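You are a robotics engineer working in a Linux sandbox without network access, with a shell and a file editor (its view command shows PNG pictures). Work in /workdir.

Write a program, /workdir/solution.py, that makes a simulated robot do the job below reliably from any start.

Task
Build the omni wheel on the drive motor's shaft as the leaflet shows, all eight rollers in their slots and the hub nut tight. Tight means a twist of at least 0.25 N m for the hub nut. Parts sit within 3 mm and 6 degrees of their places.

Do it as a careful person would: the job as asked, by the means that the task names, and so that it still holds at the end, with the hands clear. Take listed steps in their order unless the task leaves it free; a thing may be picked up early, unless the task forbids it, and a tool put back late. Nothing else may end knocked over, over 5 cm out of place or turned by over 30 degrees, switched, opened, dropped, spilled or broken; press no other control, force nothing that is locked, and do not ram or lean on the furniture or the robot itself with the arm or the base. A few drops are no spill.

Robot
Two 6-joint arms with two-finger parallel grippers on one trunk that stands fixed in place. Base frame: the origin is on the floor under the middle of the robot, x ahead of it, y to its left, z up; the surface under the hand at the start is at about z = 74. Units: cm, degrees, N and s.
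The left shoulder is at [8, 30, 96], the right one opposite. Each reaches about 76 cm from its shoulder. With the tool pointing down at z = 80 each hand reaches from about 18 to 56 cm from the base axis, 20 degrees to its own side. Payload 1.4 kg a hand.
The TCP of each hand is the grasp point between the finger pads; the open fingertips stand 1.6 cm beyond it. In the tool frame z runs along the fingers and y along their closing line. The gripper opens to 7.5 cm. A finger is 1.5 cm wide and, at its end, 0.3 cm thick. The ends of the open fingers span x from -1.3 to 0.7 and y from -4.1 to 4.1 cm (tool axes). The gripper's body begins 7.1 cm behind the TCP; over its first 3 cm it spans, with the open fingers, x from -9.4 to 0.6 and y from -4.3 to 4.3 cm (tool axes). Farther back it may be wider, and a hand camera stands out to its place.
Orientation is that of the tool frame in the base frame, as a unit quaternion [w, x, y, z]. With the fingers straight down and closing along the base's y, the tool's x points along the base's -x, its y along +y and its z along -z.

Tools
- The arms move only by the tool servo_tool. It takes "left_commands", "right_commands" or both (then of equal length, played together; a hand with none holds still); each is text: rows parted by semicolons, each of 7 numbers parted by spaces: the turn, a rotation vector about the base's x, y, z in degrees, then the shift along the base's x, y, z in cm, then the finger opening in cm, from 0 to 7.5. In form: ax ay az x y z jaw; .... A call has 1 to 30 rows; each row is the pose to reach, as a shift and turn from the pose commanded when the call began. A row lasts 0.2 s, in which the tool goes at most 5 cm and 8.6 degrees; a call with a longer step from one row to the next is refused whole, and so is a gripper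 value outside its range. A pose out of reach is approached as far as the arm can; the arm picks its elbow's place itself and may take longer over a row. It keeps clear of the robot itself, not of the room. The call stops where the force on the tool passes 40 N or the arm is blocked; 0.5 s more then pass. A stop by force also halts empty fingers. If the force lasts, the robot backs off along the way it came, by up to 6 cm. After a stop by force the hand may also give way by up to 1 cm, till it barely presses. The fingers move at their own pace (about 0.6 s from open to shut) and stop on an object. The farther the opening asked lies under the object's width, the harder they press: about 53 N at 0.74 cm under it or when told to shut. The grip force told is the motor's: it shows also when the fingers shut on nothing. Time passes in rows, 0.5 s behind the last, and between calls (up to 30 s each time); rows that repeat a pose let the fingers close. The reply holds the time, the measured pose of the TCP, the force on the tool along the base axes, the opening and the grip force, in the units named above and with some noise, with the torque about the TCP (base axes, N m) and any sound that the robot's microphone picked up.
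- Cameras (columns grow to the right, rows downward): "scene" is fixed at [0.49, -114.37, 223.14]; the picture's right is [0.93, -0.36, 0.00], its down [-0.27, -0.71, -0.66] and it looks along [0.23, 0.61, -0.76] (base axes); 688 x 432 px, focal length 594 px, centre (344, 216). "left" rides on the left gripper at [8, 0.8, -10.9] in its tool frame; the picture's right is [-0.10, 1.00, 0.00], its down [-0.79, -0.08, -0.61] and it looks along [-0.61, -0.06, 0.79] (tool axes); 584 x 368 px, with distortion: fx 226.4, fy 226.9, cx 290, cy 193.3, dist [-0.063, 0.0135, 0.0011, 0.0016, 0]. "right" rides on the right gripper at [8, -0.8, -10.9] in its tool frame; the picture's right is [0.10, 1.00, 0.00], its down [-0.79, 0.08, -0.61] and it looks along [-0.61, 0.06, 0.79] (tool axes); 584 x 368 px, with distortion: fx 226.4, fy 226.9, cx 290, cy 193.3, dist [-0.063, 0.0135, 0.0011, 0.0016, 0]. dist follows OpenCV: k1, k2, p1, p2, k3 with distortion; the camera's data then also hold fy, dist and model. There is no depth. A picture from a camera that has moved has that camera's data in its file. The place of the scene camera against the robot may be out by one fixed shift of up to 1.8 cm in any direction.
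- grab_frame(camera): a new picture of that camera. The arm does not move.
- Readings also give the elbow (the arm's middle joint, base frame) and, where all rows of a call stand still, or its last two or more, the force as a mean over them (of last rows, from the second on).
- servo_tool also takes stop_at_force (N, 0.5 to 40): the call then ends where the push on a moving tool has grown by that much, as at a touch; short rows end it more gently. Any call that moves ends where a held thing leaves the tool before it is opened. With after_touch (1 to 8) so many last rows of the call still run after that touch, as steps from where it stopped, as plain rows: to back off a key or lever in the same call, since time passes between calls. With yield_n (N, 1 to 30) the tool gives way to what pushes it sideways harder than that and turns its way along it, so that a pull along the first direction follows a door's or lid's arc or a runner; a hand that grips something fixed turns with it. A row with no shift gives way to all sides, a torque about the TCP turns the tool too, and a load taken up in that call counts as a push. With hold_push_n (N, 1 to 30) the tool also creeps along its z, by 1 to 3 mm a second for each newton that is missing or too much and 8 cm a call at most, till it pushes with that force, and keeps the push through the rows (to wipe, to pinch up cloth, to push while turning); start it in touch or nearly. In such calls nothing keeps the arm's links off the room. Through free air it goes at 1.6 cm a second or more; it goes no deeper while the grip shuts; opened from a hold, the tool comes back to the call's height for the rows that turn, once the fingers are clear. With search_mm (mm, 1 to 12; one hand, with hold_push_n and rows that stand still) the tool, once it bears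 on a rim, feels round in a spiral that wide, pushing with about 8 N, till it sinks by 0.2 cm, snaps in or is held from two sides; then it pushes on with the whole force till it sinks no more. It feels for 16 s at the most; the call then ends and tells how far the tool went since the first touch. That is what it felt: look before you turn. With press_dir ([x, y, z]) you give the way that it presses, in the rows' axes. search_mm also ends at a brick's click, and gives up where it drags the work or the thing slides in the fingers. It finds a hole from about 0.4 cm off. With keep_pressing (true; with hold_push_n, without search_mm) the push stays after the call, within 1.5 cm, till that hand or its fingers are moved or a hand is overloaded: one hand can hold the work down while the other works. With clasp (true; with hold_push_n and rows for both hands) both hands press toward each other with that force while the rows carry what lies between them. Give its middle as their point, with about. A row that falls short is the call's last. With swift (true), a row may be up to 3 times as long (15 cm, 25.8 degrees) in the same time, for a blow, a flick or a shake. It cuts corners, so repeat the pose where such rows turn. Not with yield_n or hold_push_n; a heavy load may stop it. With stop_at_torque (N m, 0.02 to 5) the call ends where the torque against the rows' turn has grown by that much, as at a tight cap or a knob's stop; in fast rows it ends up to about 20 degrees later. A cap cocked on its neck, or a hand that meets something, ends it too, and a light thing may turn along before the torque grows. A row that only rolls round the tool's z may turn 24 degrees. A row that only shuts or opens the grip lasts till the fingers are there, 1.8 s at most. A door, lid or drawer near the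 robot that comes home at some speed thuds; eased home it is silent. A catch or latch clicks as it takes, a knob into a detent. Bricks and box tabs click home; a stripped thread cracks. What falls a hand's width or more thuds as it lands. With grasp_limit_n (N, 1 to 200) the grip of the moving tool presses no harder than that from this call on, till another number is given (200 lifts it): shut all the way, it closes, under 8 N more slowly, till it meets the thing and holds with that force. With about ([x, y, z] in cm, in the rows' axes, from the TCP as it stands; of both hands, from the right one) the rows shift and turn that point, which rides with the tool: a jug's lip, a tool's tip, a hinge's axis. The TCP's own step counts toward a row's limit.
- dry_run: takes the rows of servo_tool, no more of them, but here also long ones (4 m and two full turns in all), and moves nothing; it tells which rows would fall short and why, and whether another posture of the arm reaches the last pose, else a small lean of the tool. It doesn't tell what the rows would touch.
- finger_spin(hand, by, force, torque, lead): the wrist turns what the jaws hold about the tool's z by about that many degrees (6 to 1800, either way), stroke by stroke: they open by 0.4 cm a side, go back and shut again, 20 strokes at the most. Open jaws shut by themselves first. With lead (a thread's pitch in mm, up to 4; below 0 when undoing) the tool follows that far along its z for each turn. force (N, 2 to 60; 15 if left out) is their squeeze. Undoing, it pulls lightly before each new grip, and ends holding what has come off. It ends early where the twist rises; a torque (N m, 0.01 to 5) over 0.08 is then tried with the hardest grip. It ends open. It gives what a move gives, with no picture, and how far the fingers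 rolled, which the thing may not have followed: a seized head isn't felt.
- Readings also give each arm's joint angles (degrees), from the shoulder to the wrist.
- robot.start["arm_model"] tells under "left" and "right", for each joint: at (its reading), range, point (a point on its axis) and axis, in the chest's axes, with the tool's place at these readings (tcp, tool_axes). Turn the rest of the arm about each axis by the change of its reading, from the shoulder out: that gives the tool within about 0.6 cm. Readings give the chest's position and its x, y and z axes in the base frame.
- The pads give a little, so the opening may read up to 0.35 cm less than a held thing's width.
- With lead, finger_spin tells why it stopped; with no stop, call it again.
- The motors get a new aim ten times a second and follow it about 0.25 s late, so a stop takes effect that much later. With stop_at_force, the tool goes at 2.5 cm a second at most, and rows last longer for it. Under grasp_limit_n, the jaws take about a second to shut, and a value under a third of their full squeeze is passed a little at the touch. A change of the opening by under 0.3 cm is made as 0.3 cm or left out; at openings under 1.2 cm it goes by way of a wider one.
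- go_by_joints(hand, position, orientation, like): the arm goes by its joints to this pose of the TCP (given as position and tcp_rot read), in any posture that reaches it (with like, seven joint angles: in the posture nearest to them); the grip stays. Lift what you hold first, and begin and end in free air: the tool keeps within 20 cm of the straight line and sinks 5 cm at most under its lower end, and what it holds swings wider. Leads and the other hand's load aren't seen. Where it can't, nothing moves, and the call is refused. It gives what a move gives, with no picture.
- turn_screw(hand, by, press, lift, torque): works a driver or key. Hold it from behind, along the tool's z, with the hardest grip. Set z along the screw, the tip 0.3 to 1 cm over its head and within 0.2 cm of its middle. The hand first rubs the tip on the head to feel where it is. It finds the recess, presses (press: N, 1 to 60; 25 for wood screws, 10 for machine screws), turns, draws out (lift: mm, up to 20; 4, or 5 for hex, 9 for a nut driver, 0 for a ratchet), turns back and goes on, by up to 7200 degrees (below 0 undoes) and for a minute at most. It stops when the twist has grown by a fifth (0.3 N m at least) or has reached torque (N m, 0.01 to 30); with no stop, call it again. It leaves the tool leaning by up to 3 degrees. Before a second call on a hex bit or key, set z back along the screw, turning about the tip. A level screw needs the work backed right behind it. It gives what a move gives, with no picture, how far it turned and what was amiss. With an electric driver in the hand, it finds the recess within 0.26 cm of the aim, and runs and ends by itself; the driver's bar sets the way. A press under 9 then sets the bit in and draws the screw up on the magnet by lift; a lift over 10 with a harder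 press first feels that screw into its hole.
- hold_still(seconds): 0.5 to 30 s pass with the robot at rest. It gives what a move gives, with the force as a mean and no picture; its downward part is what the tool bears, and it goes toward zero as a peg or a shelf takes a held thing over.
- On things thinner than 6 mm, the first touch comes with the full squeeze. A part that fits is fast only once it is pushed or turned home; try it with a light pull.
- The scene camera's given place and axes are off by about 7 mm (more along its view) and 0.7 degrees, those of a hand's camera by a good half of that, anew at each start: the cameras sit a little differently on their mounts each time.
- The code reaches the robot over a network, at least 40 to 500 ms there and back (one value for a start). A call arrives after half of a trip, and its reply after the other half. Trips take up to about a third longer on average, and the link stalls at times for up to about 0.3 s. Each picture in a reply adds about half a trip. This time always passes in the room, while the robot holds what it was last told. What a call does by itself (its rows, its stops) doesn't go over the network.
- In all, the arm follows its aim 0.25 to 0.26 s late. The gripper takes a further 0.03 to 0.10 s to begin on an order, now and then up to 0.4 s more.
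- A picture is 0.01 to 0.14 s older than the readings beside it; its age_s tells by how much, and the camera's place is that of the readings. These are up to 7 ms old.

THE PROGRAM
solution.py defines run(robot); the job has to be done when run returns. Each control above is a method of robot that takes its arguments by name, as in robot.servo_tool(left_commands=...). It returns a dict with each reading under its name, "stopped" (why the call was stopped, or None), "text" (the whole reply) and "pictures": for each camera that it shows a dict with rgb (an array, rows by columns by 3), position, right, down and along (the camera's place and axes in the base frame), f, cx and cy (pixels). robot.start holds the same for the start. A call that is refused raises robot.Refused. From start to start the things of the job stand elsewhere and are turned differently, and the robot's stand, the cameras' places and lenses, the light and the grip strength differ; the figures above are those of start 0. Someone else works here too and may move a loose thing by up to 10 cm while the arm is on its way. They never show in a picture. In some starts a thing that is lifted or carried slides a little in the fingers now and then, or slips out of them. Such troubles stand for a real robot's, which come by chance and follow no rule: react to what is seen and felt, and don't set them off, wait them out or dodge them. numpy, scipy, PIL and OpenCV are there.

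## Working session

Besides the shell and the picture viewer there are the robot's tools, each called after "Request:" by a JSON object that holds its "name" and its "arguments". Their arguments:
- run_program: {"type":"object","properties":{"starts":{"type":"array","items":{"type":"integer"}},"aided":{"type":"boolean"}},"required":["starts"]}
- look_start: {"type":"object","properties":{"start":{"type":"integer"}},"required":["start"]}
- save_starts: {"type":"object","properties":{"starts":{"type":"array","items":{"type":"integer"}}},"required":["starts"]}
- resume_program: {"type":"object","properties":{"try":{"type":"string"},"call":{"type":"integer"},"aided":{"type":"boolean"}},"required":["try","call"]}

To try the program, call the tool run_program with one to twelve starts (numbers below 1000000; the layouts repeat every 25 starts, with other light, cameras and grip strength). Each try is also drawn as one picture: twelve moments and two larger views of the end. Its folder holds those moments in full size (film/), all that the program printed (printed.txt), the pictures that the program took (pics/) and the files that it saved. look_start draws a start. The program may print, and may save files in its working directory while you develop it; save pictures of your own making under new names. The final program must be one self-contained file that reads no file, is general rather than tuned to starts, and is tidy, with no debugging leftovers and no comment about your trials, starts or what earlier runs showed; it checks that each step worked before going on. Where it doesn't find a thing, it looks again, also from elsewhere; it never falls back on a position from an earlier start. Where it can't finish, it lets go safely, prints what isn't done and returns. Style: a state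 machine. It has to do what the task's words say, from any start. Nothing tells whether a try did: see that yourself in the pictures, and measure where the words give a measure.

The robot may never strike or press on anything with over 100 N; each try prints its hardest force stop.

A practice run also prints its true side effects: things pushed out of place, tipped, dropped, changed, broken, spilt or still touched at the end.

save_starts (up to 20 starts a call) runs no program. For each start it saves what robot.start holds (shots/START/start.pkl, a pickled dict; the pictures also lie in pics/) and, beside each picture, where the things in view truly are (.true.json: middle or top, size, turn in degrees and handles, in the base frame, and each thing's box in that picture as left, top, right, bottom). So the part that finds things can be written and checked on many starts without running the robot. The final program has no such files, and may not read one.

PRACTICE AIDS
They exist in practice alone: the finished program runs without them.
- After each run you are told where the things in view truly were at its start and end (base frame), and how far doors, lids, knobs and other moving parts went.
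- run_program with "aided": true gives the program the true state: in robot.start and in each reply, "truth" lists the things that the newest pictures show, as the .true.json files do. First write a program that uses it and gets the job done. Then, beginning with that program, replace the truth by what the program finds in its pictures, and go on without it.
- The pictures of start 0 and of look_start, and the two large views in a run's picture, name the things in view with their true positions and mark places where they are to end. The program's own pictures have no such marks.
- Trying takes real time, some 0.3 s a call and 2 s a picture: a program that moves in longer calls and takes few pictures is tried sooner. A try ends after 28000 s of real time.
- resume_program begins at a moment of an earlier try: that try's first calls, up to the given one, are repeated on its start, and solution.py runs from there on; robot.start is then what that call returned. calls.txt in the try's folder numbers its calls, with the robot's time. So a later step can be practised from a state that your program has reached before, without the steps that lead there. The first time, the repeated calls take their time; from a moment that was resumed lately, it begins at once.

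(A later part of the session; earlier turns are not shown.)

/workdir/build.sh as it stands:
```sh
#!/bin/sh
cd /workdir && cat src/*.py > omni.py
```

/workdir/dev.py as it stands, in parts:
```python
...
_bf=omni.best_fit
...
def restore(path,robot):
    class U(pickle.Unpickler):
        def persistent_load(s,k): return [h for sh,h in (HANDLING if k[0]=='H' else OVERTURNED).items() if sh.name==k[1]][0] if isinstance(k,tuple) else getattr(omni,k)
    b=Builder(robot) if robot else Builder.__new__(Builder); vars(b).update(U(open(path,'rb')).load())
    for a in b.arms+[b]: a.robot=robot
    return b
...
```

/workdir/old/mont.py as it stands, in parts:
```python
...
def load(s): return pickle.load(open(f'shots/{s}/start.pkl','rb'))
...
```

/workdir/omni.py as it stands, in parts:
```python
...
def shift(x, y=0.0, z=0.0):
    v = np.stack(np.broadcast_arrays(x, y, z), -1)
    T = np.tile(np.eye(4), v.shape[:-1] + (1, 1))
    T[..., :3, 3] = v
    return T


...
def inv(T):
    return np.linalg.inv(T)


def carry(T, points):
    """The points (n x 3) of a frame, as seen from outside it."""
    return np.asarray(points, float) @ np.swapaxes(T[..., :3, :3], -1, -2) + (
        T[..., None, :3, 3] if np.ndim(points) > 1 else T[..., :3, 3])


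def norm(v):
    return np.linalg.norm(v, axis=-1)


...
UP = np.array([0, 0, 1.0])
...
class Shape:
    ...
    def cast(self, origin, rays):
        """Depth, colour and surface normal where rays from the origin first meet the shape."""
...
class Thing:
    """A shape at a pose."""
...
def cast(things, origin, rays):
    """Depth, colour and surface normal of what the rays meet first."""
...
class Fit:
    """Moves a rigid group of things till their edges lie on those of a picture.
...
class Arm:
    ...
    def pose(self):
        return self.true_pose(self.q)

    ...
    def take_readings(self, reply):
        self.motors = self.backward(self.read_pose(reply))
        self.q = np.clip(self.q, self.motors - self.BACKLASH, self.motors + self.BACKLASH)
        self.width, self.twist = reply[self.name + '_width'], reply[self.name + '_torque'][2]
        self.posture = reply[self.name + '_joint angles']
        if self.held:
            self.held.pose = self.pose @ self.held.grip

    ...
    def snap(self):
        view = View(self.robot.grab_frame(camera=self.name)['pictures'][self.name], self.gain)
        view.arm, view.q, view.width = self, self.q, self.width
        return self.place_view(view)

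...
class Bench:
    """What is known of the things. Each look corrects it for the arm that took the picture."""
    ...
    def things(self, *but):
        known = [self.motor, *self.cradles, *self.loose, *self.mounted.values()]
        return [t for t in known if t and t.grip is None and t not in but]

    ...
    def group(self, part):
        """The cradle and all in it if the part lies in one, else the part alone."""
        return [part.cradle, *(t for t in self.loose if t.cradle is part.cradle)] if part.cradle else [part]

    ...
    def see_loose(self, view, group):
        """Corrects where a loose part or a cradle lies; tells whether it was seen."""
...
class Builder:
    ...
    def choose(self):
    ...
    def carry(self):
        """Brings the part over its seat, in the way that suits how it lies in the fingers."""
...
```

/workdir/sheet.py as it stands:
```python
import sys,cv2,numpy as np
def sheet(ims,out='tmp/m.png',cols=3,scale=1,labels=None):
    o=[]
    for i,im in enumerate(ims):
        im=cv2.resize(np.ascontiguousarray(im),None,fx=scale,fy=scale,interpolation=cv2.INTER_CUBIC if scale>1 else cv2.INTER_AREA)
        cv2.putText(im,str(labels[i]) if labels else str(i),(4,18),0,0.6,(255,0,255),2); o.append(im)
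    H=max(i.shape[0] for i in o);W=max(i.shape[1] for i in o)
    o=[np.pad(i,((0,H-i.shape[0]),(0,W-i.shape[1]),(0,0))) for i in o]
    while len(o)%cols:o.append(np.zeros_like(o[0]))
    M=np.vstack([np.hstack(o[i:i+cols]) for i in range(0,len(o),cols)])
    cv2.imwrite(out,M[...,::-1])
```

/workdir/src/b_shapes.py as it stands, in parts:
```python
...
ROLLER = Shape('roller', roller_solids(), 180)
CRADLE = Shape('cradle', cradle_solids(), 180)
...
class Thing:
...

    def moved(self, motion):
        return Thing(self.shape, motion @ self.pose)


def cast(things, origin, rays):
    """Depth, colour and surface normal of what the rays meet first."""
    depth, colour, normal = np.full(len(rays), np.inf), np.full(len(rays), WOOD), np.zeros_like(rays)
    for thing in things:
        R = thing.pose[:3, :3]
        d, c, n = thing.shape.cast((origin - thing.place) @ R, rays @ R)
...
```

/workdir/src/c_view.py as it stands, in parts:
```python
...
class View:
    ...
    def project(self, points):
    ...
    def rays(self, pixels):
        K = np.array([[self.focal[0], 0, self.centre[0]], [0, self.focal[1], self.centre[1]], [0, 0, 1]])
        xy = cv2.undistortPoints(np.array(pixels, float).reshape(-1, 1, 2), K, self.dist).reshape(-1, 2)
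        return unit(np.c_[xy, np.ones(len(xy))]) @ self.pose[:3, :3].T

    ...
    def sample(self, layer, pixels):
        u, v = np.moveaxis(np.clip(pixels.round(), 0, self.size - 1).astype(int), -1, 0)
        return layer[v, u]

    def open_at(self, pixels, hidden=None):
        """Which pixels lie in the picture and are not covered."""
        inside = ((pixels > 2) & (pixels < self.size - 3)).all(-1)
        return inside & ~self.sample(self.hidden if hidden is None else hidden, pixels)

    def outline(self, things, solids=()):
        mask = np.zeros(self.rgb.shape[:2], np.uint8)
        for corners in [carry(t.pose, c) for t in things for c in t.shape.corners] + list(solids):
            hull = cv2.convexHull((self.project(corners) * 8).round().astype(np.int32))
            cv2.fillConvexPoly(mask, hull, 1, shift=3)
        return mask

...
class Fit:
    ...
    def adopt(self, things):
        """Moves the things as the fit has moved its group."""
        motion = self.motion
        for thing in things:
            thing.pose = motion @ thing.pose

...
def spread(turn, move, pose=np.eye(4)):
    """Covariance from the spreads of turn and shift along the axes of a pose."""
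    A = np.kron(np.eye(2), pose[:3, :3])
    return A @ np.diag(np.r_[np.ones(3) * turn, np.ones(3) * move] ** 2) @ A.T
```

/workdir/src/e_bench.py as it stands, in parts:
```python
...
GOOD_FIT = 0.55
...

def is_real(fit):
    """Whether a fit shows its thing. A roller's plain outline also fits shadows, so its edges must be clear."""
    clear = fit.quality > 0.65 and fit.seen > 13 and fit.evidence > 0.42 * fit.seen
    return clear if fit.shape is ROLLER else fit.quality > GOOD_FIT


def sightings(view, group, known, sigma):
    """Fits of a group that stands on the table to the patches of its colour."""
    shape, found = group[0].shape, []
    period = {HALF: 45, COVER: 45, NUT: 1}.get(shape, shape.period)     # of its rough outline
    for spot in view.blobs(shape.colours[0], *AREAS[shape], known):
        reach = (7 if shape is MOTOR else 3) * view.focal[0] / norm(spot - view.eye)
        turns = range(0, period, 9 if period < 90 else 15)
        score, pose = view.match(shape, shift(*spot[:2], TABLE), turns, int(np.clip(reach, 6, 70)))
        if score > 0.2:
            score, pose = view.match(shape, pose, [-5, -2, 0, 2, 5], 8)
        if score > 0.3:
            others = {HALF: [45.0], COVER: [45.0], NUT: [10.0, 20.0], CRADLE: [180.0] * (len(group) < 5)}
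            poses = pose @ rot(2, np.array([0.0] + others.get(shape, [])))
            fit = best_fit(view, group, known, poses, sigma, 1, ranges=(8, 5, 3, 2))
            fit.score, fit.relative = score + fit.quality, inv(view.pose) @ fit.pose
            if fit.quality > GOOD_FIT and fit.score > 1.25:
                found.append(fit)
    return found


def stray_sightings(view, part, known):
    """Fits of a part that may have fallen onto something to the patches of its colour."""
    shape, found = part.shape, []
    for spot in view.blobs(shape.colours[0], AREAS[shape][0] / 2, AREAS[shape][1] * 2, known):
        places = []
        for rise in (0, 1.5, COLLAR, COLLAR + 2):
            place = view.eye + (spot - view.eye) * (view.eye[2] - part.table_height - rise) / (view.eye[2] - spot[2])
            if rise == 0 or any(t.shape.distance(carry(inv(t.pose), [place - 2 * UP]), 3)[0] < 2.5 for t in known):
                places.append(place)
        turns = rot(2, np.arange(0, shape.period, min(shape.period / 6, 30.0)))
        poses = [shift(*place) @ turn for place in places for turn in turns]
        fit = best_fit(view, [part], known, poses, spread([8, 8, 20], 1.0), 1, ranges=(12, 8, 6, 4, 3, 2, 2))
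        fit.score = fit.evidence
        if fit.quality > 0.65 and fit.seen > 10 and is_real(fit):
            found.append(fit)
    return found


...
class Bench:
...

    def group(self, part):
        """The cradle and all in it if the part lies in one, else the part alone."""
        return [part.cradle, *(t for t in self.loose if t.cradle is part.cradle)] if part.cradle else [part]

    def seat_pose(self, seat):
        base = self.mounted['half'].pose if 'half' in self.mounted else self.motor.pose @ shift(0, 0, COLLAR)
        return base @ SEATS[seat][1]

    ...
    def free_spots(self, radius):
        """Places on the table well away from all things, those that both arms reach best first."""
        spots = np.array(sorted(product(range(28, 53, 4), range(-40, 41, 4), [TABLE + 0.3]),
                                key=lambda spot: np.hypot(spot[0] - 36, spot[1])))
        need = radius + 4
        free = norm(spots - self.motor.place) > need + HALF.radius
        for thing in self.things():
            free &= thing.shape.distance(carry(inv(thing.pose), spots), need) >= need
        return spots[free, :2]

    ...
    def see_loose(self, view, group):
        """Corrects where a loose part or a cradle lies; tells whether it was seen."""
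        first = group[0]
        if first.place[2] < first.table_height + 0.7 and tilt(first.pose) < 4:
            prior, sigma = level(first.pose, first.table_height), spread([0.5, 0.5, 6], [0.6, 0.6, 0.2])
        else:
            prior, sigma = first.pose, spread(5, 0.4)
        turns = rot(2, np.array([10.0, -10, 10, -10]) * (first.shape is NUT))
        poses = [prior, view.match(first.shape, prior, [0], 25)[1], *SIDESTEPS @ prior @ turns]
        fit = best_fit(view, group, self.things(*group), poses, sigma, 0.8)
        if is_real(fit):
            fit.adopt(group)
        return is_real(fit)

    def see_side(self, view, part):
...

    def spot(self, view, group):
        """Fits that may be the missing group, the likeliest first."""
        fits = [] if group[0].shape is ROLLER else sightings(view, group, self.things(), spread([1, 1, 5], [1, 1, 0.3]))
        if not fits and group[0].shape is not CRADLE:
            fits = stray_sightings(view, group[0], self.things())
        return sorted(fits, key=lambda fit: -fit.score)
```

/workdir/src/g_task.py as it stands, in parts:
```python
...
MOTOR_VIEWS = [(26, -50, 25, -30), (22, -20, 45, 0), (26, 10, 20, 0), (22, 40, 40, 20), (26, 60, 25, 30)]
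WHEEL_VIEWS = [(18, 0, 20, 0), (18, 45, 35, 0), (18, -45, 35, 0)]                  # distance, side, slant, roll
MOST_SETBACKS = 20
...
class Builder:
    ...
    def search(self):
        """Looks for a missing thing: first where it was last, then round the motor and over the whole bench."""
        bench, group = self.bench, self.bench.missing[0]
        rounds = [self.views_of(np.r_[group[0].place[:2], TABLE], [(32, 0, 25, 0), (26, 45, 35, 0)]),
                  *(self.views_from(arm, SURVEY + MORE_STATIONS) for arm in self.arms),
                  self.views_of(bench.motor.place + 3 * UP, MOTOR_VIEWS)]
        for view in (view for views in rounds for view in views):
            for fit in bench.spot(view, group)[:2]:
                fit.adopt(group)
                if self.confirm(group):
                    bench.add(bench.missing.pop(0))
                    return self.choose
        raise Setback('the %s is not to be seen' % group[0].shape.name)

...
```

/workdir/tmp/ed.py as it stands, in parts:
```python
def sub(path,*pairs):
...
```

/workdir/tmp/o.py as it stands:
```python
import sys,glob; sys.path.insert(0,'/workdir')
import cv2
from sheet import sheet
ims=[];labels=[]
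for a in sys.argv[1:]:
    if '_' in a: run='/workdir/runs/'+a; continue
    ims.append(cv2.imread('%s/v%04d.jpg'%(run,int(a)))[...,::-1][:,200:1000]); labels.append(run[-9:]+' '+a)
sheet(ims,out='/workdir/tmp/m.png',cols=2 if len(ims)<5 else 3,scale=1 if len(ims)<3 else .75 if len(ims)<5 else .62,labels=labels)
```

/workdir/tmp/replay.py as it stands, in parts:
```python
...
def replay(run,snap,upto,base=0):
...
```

```bash
cd /workdir && awk '/FETCH @2[56]/{p=1} p' runs/048_start124/dev.txt | head -110 | cut -c1-150
```

```text
FETCH @263 t=518
   sweep 264 f[-0.7, 0.2, 0.8] w3.62 tw0.02
   fit 265 cradle q0.94 n210 e235 b0.30 [0.06 -0.30 -0.67 -0.05 -0.21 0.02] 
   fit 265 roller q0.75 n30 e10 b-0.03 [-1.77 0.90 -1.03 0.00 -0.02 0.07] x2
   glide 266 f[-0.2, -0.1, 0.4] w3.62 tw0.04
   fit 267 cradle q0.95 n217 e255 b0.11 [0.04 0.11 0.29 -0.00 0.16 0.01] 
   fit 267 roller q0.82 n26 e13 b0.03 [-0.47 0.21 0.82 0.02 -0.02 0.00] 
   trim 267 f[-0.2, -0.1, 0.4] w3.62 tw0.04
   glide 268 f[-0.3, -0.7, 1.4] w3.62 tw0.03
   trim 268 f[-0.3, -0.7, 1.4] w3.62 tw0.03
   shut 269 f[-0.2, -0.9, 1.8] w2.45 tw-0.02
    !! stopped 270 stopped in row 7 (left hand): the held thing left the tool; the commanded pose is now the measured one
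** SETBACK 270 the roller slipped out of the fingers
RECOVER @270 t=533
   relax 271 f[-0.6, 0.3, 0.8] w0.00 tw0.01
   let_go 272 f[-0.7, -0.3, -0.1] w0.79 tw-0.04
   glide 273 f[0.0, 0.6, -1.3] w0.79 tw0.00
CHOOSE @275 t=540
SEARCH @275 t=540
   sweep 276 f[0.3, -0.5, -0.9] w0.79 tw0.04
   fit 277 roller q0.31 n21 e-2 b0.05 [3.45 -1.58 1.24 -6.60 3.24 -2.97] x12
   fit 277 roller q0.34 n20 e-1 b0.10 [0.06 0.30 -41.71 -0.41 -30.75 -0.77] x12
   fit 277 roller q0.68 n8 e3 b-0.24 [-0.90 0.28 -35.21 2.14 -34.28 4.34] x24
   fit 277 roller q0.34 n4 e3 b-0.04 [2.73 -0.09 54.16 2.55 -31.60 4.06] x24
   sweep 278 f[0.2, -0.4, 0.2] w0.79 tw-0.01
   fit 279 roller q0.53 n27 e-1 b-0.33 [-1.21 2.37 90.66 -13.58 4.31 -3.82] x12
   fit 279 roller q0.62 n25 e1 b0.17 [-0.96 3.68 -84.34 -6.91 2.22 -1.16] x12
   sweep 280 f[0.6, 1.3, 0.2] w0.79 tw0.04
   sweep 282 f[-2.8, -3.1, -0.3] w3.12 tw-0.01
   fit 283 roller q0.63 n16 e2 b-0.16 [-3.16 -1.01 84.57 -5.96 4.82 -3.06] x12
   sweep 284 f[-2.4, -2.9, 0.4] w3.12 tw-0.02
   fit 285 roller q0.80 n14 e8 b0.15 [-0.99 0.49 -0.29 0.37 1.35 -3.18] x12
   fit 285 roller q0.65 n9 e1 b0.12 [-0.88 1.70 -61.30 -8.14 2.37 -1.43] x12
   sweep 286 f[1.1, -0.3, 0.1] w3.12 tw0.00
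   sweep 287 f[-1.8, 0.3, 0.0] w0.79 tw0.00
   fit 288 roller q0.80 n26 e12 b0.52 [0.43 -0.21 0.29 -0.14 -1.26 0.08] x6
CHOOSE @288 t=573
 job left roller [50.51 29.32 75.46] -> roller 5 cost 1.0 lean 20 roll 0
FETCH @288 t=573
   sweep 289 f[-0.3, 0.1, -0.2] w3.60 tw-0.02
   fit 290 roller q0.66 n27 e7 b0.29 [0.09 -0.06 0.02 -0.20 0.35 0.07] x6
** SETBACK 290 the roller is not where it was
RECOVER @290 t=579
   relax 291 f[0.2, 0.0, 0.5] w3.60 tw0.03
   glide 292 f[0.0, -0.6, -1.7] w3.60 tw0.01
CHOOSE @294 t=584
SEARCH @294 t=584
   sweep 295 f[-0.2, 0.2, -0.2] w3.60 tw0.01
   fit 296 roller q0.37 n24 e-0 b0.17 [-1.98 1.01 -4.31 -5.98 2.68 0.09] x12
   fit 296 roller q0.36 n9 e2 b-0.02 [4.87 -0.01 59.27 1.84 -33.57 7.79] x24
   sweep 297 f[2.0, -0.8, 0.0] w3.60 tw-0.06
   fit 298 roller q0.51 n41 e-5 b0.26 [1.37 -0.13 85.68 -9.89 3.10 2.78] x12
   sweep 299 f[1.0, 0.6, 0.8] w3.60 tw0.01
   sweep 301 f[-1.2, -3.5, -0.9] w3.12 tw0.05
   fit 302 roller q0.58 n17 e1 b-0.00 [0.55 -0.23 58.39 -12.48 5.00 1.45] x12
   fit 302 roller q0.74 n22 e7 b-0.04 [-4.32 1.50 -2.98 -0.42 -0.74 1.20] x12
   sweep 303 f[0.8, -0.6, -1.0] w3.12 tw-0.01
   fit 304 roller q0.83 n15 e6 b-0.15 [-1.03 -0.30 80.58 -5.09 4.90 -0.04] x12
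   fit 304 roller q0.53 n19 e2 b-0.10 [-0.99 4.20 -69.68 -13.87 3.80 0.34] x12
   sweep 305 f[1.1, 0.2, 1.7] w3.12 tw-0.02
   sweep 306 f[-1.5, -0.2, -1.9] w7.49 tw0.01
   fit 307 roller q0.39 n14 e-1 b-0.01 [0.50 -0.29 -50.63 -7.54 3.60 0.23] x12
   sweep 308 f[-1.1, 0.7, -0.1] w6.00 tw-0.01
   fit 309 roller q0.36 n29 e-2 b0.03 [4.14 -2.13 -4.02 -8.16 2.30 1.31] x12
   sweep 310 f[-1.7, 0.7, -1.0] w7.49 tw-0.01
   fit 311 roller q0.55 n28 e1 b0.34 [-4.43 -2.33 103.47 -1.86 -0.83 2.30] x12
   fit 311 roller q0.74 n6 e3 b-0.00 [-0.98 -0.69 87.61 -10.65 -66.24 -0.26] x12
   sweep 312 f[-0.3, -0.1, 0.0] w6.00 tw-0.02
   fit 313 roller q0.36 n23 e-1 b-0.08 [5.83 -2.19 -7.55 -8.32 3.38 1.34] x12
   fit 313 roller q0.73 n6 e3 b0.03 [0.12 0.05 49.13 2.08 -32.35 7.39] x24
   sweep 314 f[0.6, 1.0, 0.9] w7.49 tw0.04
   fit 315 roller q0.26 n19 e-2 b0.21 [1.20 -0.72 0.39 -9.10 3.99 1.96] x12
   sweep 316 f[-2.0, 1.3, -2.1] w6.00 tw-0.01
   fit 317 roller q0.61 n18 e2 b0.11 [0.50 -0.34 -42.66 -0.32 -31.36 2.08] x12
   fit 317 roller q0.94 n7 e4 b-0.01 [0.15 -0.92 -66.53 -3.91 -46.29 0.51] x18
   fit 317 roller q0.84 n9 e4 b-0.06 [3.10 1.02 96.59 4.59 -34.02 1.48] x24
   fit 317 roller q0.60 n22 e2 b-0.05 [2.02 -1.46 5.28 1.94 -30.39 9.25] x24
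   fit 317 roller q0.70 n12 e3 b-0.11 [-1.98 3.46 -60.79 0.67 -68.84 1.77] x12
   sweep 318 f[-0.1, -0.8, 0.0] w7.49 tw0.00
   fit 319 roller q0.54 n3 e1 b-0.00 [0.54 -0.76 -39.73 -1.00 -39.56 1.31] x24
   fit 319 roller q0.56 n13 e3 b0.00 [-3.11 5.21 -63.86 -0.39 -31.57 6.97] x24
   fit 319 roller q0.15 n1 e1 b0.02 [-0.58 0.43 -31.31 10.80 -36.84 0.19] x18
   fit 319 roller q0.50 n21 e4 b0.13 [-2.73 -0.80 78.12 -3.90 -36.77 10.53] x24
   fit 319 roller q0.71 n9 e2 b-0.07 [1.29 -0.07 83.00 -6.94 -66.28 1.19] x12
   sweep 320 f[0.7, -1.2, 0.4] w6.00 tw-0.03
   fit 321 roller q0.82 n7 e2 b0.00 [-1.38 0.80 -0.70 -11.72 -64.52 0.76] x12
   sweep 322 f[1.4, 1.7, -0.2] w6.00 tw0.04
   sweep 323 f[-1.8, -1.1, -1.3] w7.49 tw0.03
   fit 324 roller q0.67 n9 e1 b-0.05 [-0.09 0.07 -66.82 -7.79 -67.77 -0.09] x12
   fit 324 roller q0.92 n17 e9 b-0.24 [-11.28 6.12 -2.34 -0.73 -1.26 1.27] x12
   sweep 325 f[1.3, -0.5, 1.4] w7.49 tw-0.02
   sweep 326 f[-2.1, 1.1, 0.0] w6.00 tw0.00
   fit 327 roller q0.83 n29 e9 b-0.28 [3.19 -3.27 -1.81 0.12 1.28 -0.16] x5
   sweep 328 f[2.2, 0.8, -0.6] w6.00 tw-0.06
   fit 329 roller q0.64 n32 e5 b-0.04 [-1.96 -0.37 -3.06 0.08 1.01 -0.05] x6
   sweep 330 f[-0.2, -0.2, 1.2] w6.00 tw0.01
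   sweep 331 f[-1.4, -1.8, -1.7] w6.00 tw0.03
   fit 332 roller q0.63 n14 e1 b0.05 [8.08 -13.31 -62.76 -8.33 -65.47 0.21] x12
   fit 332 roller q0.43 n18 e0 b-0.01 [5.11 -15.13 -86.09 -4.82 -64.00 -1.40] x12
   sweep 333 f[-1.3, -1.2, -1.5] w7.49 tw0.00
   fit 334 roller q0.81 n6 e2 b-0.05 [13.32 3.29 90.84 -11.78 6.27 0.47] x12
   sweep 335 f[1.9, -0.1, -0.2] w6.00 tw0.00
   fit 336 roller q0.57 n14 e1 b-0.12 [6.73 -12.01 -69.94 -5.17 -67.51 -1.54] x12
   fit 336 roller q0.41 n15 e-1 b-0.00 [13.12 4.01 90.64 -4.30 -64.17 -1.58] x12
   fit 336 roller q0.88 n10 e4 b-0.07 [5.55 -9.73 -61.84 0.76 -0.12 -0.13] x12
   sweep 337 f[1.8, -0.8, 1.1] w7.49 tw-0.03
   fit 338 roller q0.62 n11 e2 b-0.00 [6.76 -12.75 -62.98 -5.17 -67.88 -1.22] x12
   sweep 339 f[-0.5, -0.9, -1.1] w6.00 tw0.00
   fit 340 roller q1.00 n9 e7 b0.19 [11.32 -6.07 2.84 0.79 2.32 -1.48] x12
   sweep 341 f[-0.3, -0.3, 1.5] w7.49 tw0.03
```

View /workdir/runs/048_start124/film.png

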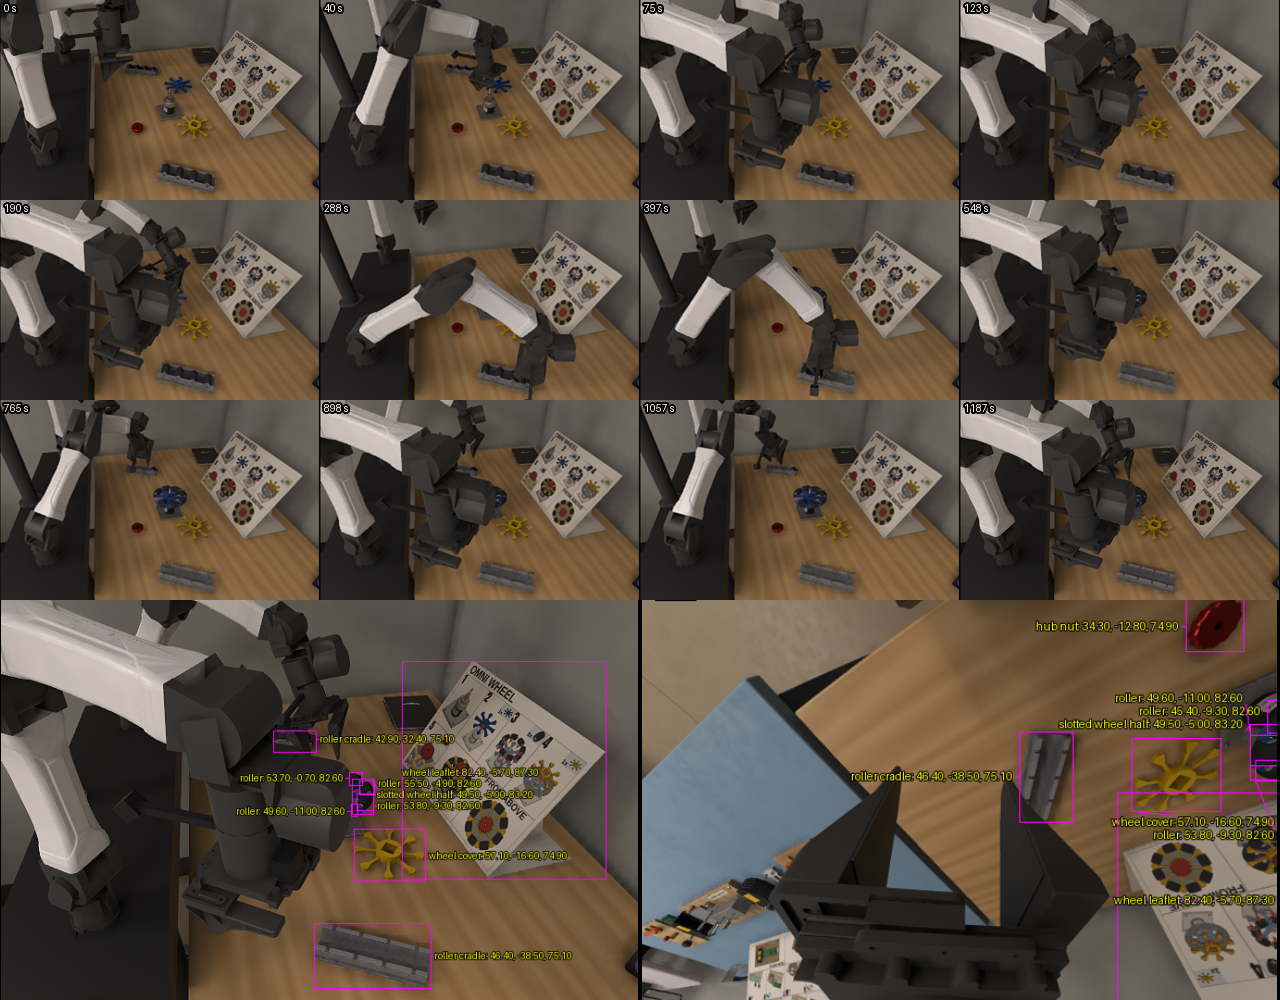

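```bash
cd /workdir && python tmp/o.py 048_start124 277 285 288 290 302 324 327 329 340
```

```text
(no output)
```

View /workdir/tmp/m.png

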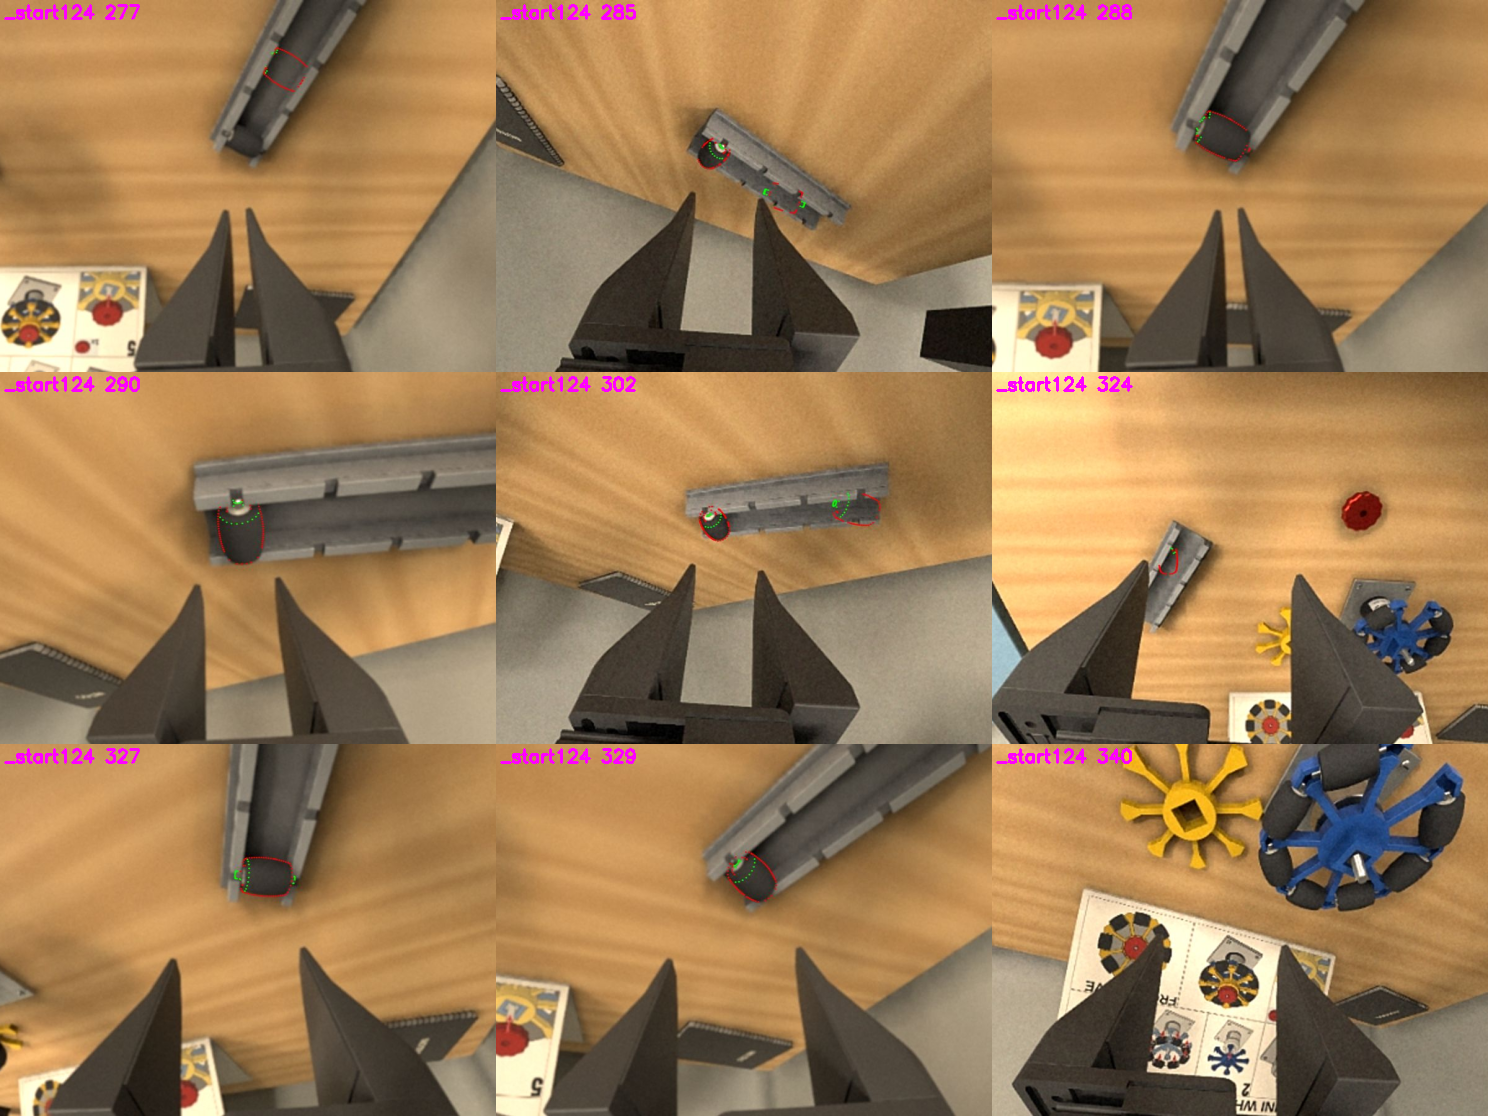

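```bash
cd /workdir && cat > tmp/t30.py <<'E'
from replay import *
import sys,glob,copy
rows=[]
def darkness(view,part,others):
    """barrel brightness, and that of the surroundings"""
    body=view.outline([],[carry(part.pose,ROLLER.corners[0])])
    inner=(cv2.erode(body,np.ones((3,3)))>0)&~view.hidden
    px=np.argwhere(inner)[:,::-1]
    if len(px)<20: return None
    d,c,n=cast([part]+others,view.eye,view.rays(px)); px=px[c==DARK]
    ring=(cv2.dilate(body,np.ones((11,11)))>cv2.dilate(body,np.ones((3,3))))&~view.hidden
    rp=np.argwhere(ring)[:,::-1]; d,c,n=cast([part]+others,view.eye,view.rays(rp)); rp=rp[c!=DARK]
    if len(px)<20 or len(rp)<20: return None
    g=view.rgb.mean(2); a=view.sample(g,px); b=view.sample(g,rp)
    return (*np.percentile(a,[50,90]),*np.percentile(b,[10,50]))
osl=Bench.see_loose
def sl(bench,view,group):
    ok=osl(bench,view,group)
    if ok and group[0].shape is CRADLE:
        c=group[0]; others=bench.things(*group)
        for seat in CRADLE_SEATS:
            P=c.pose@seat; here=[t for t in group[1:] if norm(t.place-P[:3,3])<1]; rest=[t for t in group if t not in here]
            r=Thing(ROLLER,P)
            f=dev._bf(view,[r],rest+others,[P],spread([.5,4,4],[.08,.3,.3],P),1,ranges=(8,5,3,2,2))
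            if f.seen<12: continue
            a=Fit(view,rest+[r],others,c.pose,spread(.01,.001),(2,2)); b=Fit(view,rest,others,c.pose,spread(.01,.001),(2,2))
            d=darkness(view,r,rest+others)
            if d: rows.append((int(run[-3:]),len(here),f.quality,f.seen,f.evidence,norm(f.pose[:3,3]-P[:3,3]),a.evidence-b.evidence,*d))
    return ok
Bench.see_loose=sl
for run in sys.argv[2:]:
    S=sorted(glob.glob('/workdir/runs/%s/s0*choose.pkl'%run))
    for s in S[1:9]:
        s=os.path.basename(s)[:-4]
        try: replay(run,s,int(s[1:5])+5)
        except Exception as e: print('x',repr(e))
np.save(sys.argv[1],np.array(rows))
E
cd tmp && (python t30.py a.npy 048_start123 048_start124 048_start125 048_start126 048_start128 048_start129 & python t30.py b.npy 048_start134 048_start136 048_start138 048_start139 048_start145 048_start146; wait); python - <<'E'
import numpy as np
np.set_printoptions(precision=2,suppress=True,linewidth=200)
X=np.vstack([np.load('a.npy'),np.load('b.npy')])
run,occ,q,n,e,d,j,m,p90,r10,r50=X.T
for name,v in dict(q=q,en=e/n,d=d,jn=j/n,m=m,p90=p90,mr=m/r50,pr=p90/r50,m10=m/r10).items():
    print(name,'occ',np.percentile(v[occ>0],[0,1,5,50,95,99,100]),'empty',np.percentile(v[occ==0],[0,1,5,50,95,99,100]))
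print((occ>0).sum(),(occ==0).sum())
E
```

```text
Still running in the background as job /tmp/bash_jobs.1000/bd4653a29c51 (pid 10395).
```

```bash
cat /tmp/bash_jobs.1000/bd4653a29c51/stdout; ps aux | grep t30 | head; ls -la /workdir/tmp/*.npy; tail -3 /workdir/tmp/dev.txt; uptime
```

```text
agent    10529  0.0  0.0   4320  2652 ?        S    21:16   0:00 grep t30
-rw-r--r-- 1 agent agent  7808 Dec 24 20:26 /workdir/tmp/R_cur_first.npy
-rw-r--r-- 1 agent agent  7808 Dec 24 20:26 /workdir/tmp/R_old93_first.npy
-rw-r--r-- 1 agent agent  7808 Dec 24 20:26 /workdir/tmp/R_old_first.npy
-rw-r--r-- 1 agent agent  7808 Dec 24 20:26 /workdir/tmp/R_thin5_first.npy
-rw-r--r-- 1 agent agent  7808 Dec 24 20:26 /workdir/tmp/R_thin_first.npy
-rw-r--r-- 1 agent agent 17552 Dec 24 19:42 /workdir/tmp/t12_A.npy
-rw-r--r-- 1 agent agent 17552 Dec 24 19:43 /workdir/tmp/t12_AB.npy
-rw-r--r-- 1 agent agent 17552 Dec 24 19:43 /workdir/tmp/t12_B.npy
-rw-r--r-- 1 agent agent 17552 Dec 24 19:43 /workdir/tmp/t12_BC.npy
-rw-r--r-- 1 agent agent 17552 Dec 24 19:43 /workdir/tmp/t12_BD.npy
-rw-r--r-- 1 agent agent 17552 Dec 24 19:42 /workdir/tmp/t12_base.npy
-rw-r--r-- 1 agent agent 15968 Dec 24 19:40 /workdir/tmp/t12_either.npy
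-rw-r--r-- 1 agent agent 17552 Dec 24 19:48 /workdir/tmp/t12_new.npy
-rw-r--r-- 1 agent agent 18432 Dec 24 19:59 /workdir/tmp/t16_0.npy
-rw-r--r-- 1 agent agent 21248 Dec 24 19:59 /workdir/tmp/t16_1.npy
   fit 113 roller q0.93 n22 e17 b0.17 [-0.95 -0.02 0.10 -0.02 -0.02 0.03] 
   trim 113 fNone w3.60 tw-0.02
CHOOSE @133 t=0
 21:16:46 up  8:10,  0 users,  load average: 3.87, 3.92, 4.51
```

```bash
cd /workdir/tmp; grep -ac CHOOSE dev.txt; ls -la dev.txt; kill -INT 10399 10400; sleep 2; kill 10399 10400; tail -30 /tmp/bash_jobs.1000/bd4653a29c51/stderr
```

```text
13
-rw-r--r-- 1 agent agent 17975 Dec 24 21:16 dev.txt
    try: b.run(getattr(b,snap[6:]))
         ~~~~~^^^^^^^^^^^^^^^^^^^^^
  File "/workdir/omni.py", line 1348, in run
    state = state()
  File "/workdir/dev.py", line 33, in g
    r=f(self,*a,**k); after(self,r,*a,**k); return r
  File "/workdir/dev.py", line 33, in g
    r=f(self,*a,**k); after(self,r,*a,**k); return r
  File "/workdir/omni.py", line 1497, in choose
    self.job = plan_job(bench, self.arms, self.arm, self.failures)
               ~~~~~~~~^^^^^^^^^^^^^^^^^^^^^^^^^^^^^^^^^^^^^^^^^^^
  File "/workdir/omni.py", line 1231, in plan_job
    takings, turns = way.rate_taking(arm, part, bench)
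                     ~~~~~~~~~~~~~~~^^^^^^^^^^^^^^^^^^
  File "/workdir/omni.py", line 1151, in rate_taking
    return self.rate(arm, part.pose, self.grips, obstacles, self.opening, 2.5)
           ~~~~~~~~~^^^^^^^^^^^^^^^^^^^^^^^^^^^^^^^^^^^^^^^^^^^^^^^^^^^^^^^^^^
  File "/workdir/omni.py", line 1145, in rate
    free[alive] = np.minimum(free[alive], clearance(poses, opening, obstacles, 0.2))
                                          ~~~~~~~~~^^^^^^^^^^^^^^^^^^^^^^^^^^^^^^^^
  File "/workdir/omni.py", line 1082, in clearance
    room = np.minimum(room, thing.shape.distance(carry(inv(thing.pose), points), needs + most) - needs)
                            ~~~~~~~~~~~~~~~~~~~~^^^^^^^^^^^^^^^^^^^^^^^^^^^^^^^^^^^^^^^^^^^^^^
  File "/workdir/omni.py", line 160, in distance
    result[i] = np.minimum(result[i], (points[i] @ planes[:, :3].T + planes[:, 3]).max(1))
                                      ~~~~~~~~~~~~~~~~~~~~~~~~~~~~~~~~~~~~~~~~~~~~~~~~^^^
    def _amax(a, axis=None, out=None, keepdims=False,
    
KeyboardInterruptbash: kill: (10400) - No such process
```

```bash
cd /workdir/tmp && pkill -f t30.py; python - <<'E'
s=open('t30.py').read()
i=s.index('for run in sys.argv[2:]')
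s=s[:i]+'''for run in sys.argv[2:]:
    C=pickle.load(open('/workdir/runs/%s/calls.pkl'%run,'rb'))
    for s in sorted(glob.glob('/workdir/runs/%s/s0*choose.pkl'%run))[1:9]:
        n=int(os.path.basename(s)[1:5]); b=B[0]=restore(s,None); k=0
        for name,kw,out in C[n+1:n+9]:
            if name=='servo_tool':
                for a in b.arms:
                    if a.name+'_commands' in kw: a.take_readings(out)
            if name=='grab_frame' and k<2:
                k+=1; a=b.arms[kw['camera']=='right']
                class G:
                    def grab_frame(camera): return out
                a.robot=G; v=a.snap(); c=min(b.bench.cradles,key=lambda c:norm(c.place-a.pose[:3,3]))
                b.bench.see_loose(v,[c]+[t for t in b.bench.loose if t.cradle is c])
np.save(sys.argv[1],np.array(rows))
'''
s=s.replace("rows=[]\n","rows=[]; dev.flush=lambda:None\n",1)
open('t30.py','w').write(s)
E
export OMP_NUM_THREADS=1 OPENBLAS_NUM_THREADS=1
time (timeout 500 python t30.py a.npy 048_start123 048_start124 048_start125 048_start126 048_start128 048_start129 & timeout 500 python t30.py b.npy 048_start134 048_start136 048_start138 048_start139 048_start145 048_start146; wait); cat > t31.py <<'E'
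import numpy as np
np.set_printoptions(precision=2,suppress=True,linewidth=200)
X=np.vstack([np.load('a.npy'),np.load('b.npy')])
run,occ,q,n,e,d,j,m,p90,r10,r50=X.T
for name,v in dict(q=q,en=e/n,d=d,jn=j/n,m=m,p90=p90,mr=m/r50,pr=p90/r50,m10=m/r10).items():
    print(name,'occ',np.percentile(v[occ>0],[0,1,5,50,95,99,100]),'empty',np.percentile(v[occ==0],[0,1,5,50,95,99,100]))
print((occ>0).sum(),(occ==0).sum())
E
python t31.py
```

```text
q occ [0.61 0.69 0.77 0.9  0.98 1.   1.  ] empty [0.05 0.08 0.1  0.21 0.38 0.43 0.43]
en occ [0.14 0.31 0.38 0.61 0.79 0.85 0.88] empty [-0.47 -0.44 -0.42 -0.3  -0.09 -0.03 -0.01]
d occ [0.   0.01 0.02 0.03 0.06 0.08 0.09] empty [0.02 0.04 0.06 0.17 0.4  0.53 0.55]
jn occ [0.27 0.3  0.43 0.73 1.   1.06 1.14] empty [-1.34 -1.29 -1.19 -0.87 -0.56 -0.52 -0.5 ]
m occ [12.75 17.68 23.19 33.84 41.44 45.18 50.14] empty [ 25.43  27.85  37.19  69.27  92.54  99.13 107.96]
p90 occ [30.09 32.5  36.49 45.25 54.61 60.26 70.63] empty [ 55.53  58.77  68.18  88.23 120.36 147.   163.84]
mr occ [0.09 0.18 0.26 0.38 0.67 0.94 1.19] empty [0.27 0.33 0.43 0.77 0.9  0.96 1.07]
pr occ [0.33 0.39 0.41 0.51 1.06 1.31 1.43] empty [0.75 0.78 0.83 0.98 1.11 1.36 1.92]
m10 occ [ 0.66  0.68  0.77  1.7   5.9   9.54 13.83] empty [1.02 1.06 1.09 1.24 1.76 2.29 2.51]
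473 277
real	0m51.035s
user	1m38.124s
sys	0m1.762s
```

```bash
cd /workdir/tmp && cat > e1.py <<'E'
from ed import sub
sub('b_shapes.py','''    def moved(self, motion):
        return Thing(self.shape, motion @ self.pose)
''','''    def moved(self, motion):
        return Thing(self.shape, motion @ self.pose)

    def distance(self, points, reach):
        return self.shape.distance(carry(inv(self.pose), points), reach)

    def is_near(self, point, reach):
        return self.distance([point], reach)[0] < reach
''')
sub('f_plan.py','thing.shape.distance(carry(inv(thing.pose), points), needs + most)','thing.distance(points, needs + most)')
sub('e_bench.py',('def is_real(fit):','def sightings('),'''def is_real(fit):
    """Whether a fit shows its thing. A roller's plain outline also fits shadows, so it takes more proof."""
    place = fit.pose[:3, 3]
    if fit.shape is not ROLLER or fit.quality <= GOOD_FIT:
        return fit.quality > GOOD_FIT
    if fit.seen < 13 or any(t.shape is ROLLER and t.is_near(place, 0.5) for t in fit.others):
        return False
    for cradle in fit.others:
        if cradle.shape is CRADLE and cradle.is_near(place, 2):     # dark on dark, it shows by what it hides
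            rest = [t for t in fit.others if t is not cradle]
            full, empty = (Fit(fit.view, group, rest, cradle.pose, spread(0.01, 0.001), (2, 2))
                           for group in ([cradle, Thing(ROLLER, fit.pose)], [cradle]))
            return full.evidence - empty.evidence > 0.2 * fit.seen
    return fit.quality > 0.65 and fit.evidence > 0.42 * fit.seen


''',
'any(t.shape.distance(carry(inv(t.pose), [place - 2 * UP]), 3)[0] < 2.5 for t in known)','any(t.is_near(place - 2 * UP, 2.5) for t in known)',
'''        fit.score = fit.evidence
        if fit.quality > 0.65 and''','''        if fit.quality > 0.65 and''',
'thing.shape.distance(carry(inv(thing.pose), spots), need)','thing.distance(spots, need)',
('    def group(self, part):','    def seat_pose('),'''    def contents(self, cradle):
        return [cradle, *(t for t in self.loose if t.cradle is cradle)]

    def group(self, part):
        """The cradle and all in it if the part lies in one, else the part alone."""
        return self.contents(part.cradle) if part.cradle else [part]

''',
'''        first = group[0]
        if first.place[2] <''','''        first = group[0]
        for cradle in self.cradles:
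            if first.shape is ROLLER and cradle.is_near(first.place, 2):
                self.see_loose(view, self.contents(cradle) + group)
        if first.place[2] <''',
'''        if is_real(fit):
            fit.adopt(group)
        return is_real(fit)
''','''        seen = is_real(fit)
        if seen:
            fit.adopt(group)
        return seen
''',
('    def spot(self, view, group):','        return sorted(fits, key=lambda fit: -fit.score)'),'''    def cradle_sightings(self, view, roller):
        """Fits of a roller that may have fallen back across a cradle."""
        fits, across = [], shift(0, np.linspace(-6.9, 6.9, 13), 2.25)
        for cradle in self.cradles:
            if view.open_at(view.project(cradle.place)) and self.see_loose(view, self.contents(cradle)):
                fits += [Fit(view, [roller], self.things(), pose, spread(4, 0.3), (6, 4, 3, 2, 2))
                         for pose in cradle.pose @ across]
        return [fit for fit in fits if is_real(fit)]

    def spot(self, view, group):
        """Fits that may be the missing group, the likeliest first."""
        first = group[0]
        if first.shape is ROLLER:
            fits = self.cradle_sightings(view, first)
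        else:
            fits = sightings(view, group, self.things(), spread([1, 1, 5], [1, 1, 0.3]))
        if not fits and first.shape is not CRADLE:
            fits = stray_sightings(view, first, self.things())
''',
'return sorted(fits, key=lambda fit: -fit.score)','return sorted(fits, key=lambda fit: -fit.evidence)')
sub('g_task.py',"[(32, 0, 25, 0), (26, 45, 35, 0)]),","NEAR_VIEWS),",
"WHEEL_VIEWS = [(18, 0, 20, 0)","NEAR_VIEWS = [(32, 0, 25, 0), (26, 45, 35, 0), (20, -30, 25, 0)]\nWHEEL_VIEWS = [(18, 0, 20, 0)")
E
cat ed.py; python e1.py && cd .. && ./build.sh && sed -n '/def cradle_sightings/,$p' src/e_bench.py; ls runs/048_start124/*.pkl | tail -22
```

```text
def sub(path,*pairs):
    p='/workdir/src/'+path; s=open(p).read()
    for a,b in zip(pairs[::2],pairs[1::2]):
        if isinstance(a,tuple):
            assert s.count(a[0])==1,(s.count(a[0]),a[0]); i=s.index(a[0]); j=s.index(a[1],i); s=s[:i]+b+s[j:]
        else:
            assert s.count(a)==1,(s.count(a),a); s=s.replace(a,b)
    open(p,'w').write(s)
    def cradle_sightings(self, view, roller):
        """Fits of a roller that may have fallen back across a cradle."""
        fits, across = [], shift(0, np.linspace(-6.9, 6.9, 13), 2.25)
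        for cradle in self.cradles:
            if view.open_at(view.project(cradle.place)) and self.see_loose(view, self.contents(cradle)):
                fits += [Fit(view, [roller], self.things(), pose, spread(4, 0.3), (6, 4, 3, 2, 2))
                         for pose in cradle.pose @ across]
        return [fit for fit in fits if is_real(fit)]

    def spot(self, view, group):
        """Fits that may be the missing group, the likeliest first."""
        first = group[0]
        if first.shape is ROLLER:
            fits = self.cradle_sightings(view, first)
        else:
            fits = sightings(view, group, self.things(), spread([1, 1, 5], [1, 1, 0.3]))
        if not fits and first.shape is not CRADLE:
            fits = stray_sightings(view, first, self.things())
        return sorted(fits, key=lambda fit: -fit.evidence)
runs/048_start124/s0172_seat.pkl
runs/048_start124/s0190_choose.pkl
runs/048_start124/s0198_carry.pkl
runs/048_start124/s0200_seat.pkl
runs/048_start124/s0215_choose.pkl
runs/048_start124/s0224_carry.pkl
runs/048_start124/s0226_seat.pkl
runs/048_start124/s0238_choose.pkl
runs/048_start124/s0247_carry.pkl
runs/048_start124/s0249_seat.pkl
runs/048_start124/s0263_choose.pkl
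runs/048_start124/s0270_recover.pkl
runs/048_start124/s0275_choose.pkl
runs/048_start124/s0288_choose.pkl
runs/048_start124/s0290_recover.pkl
runs/048_start124/s0294_choose.pkl
runs/048_start124/s0365_recover.pkl
runs/048_start124/s0369_choose.pkl
runs/048_start124/s0431_recover.pkl
runs/048_start124/s0435_choose.pkl
runs/048_start124/s0500_recover.pkl
runs/048_start124/s0504_choose.pkl
```

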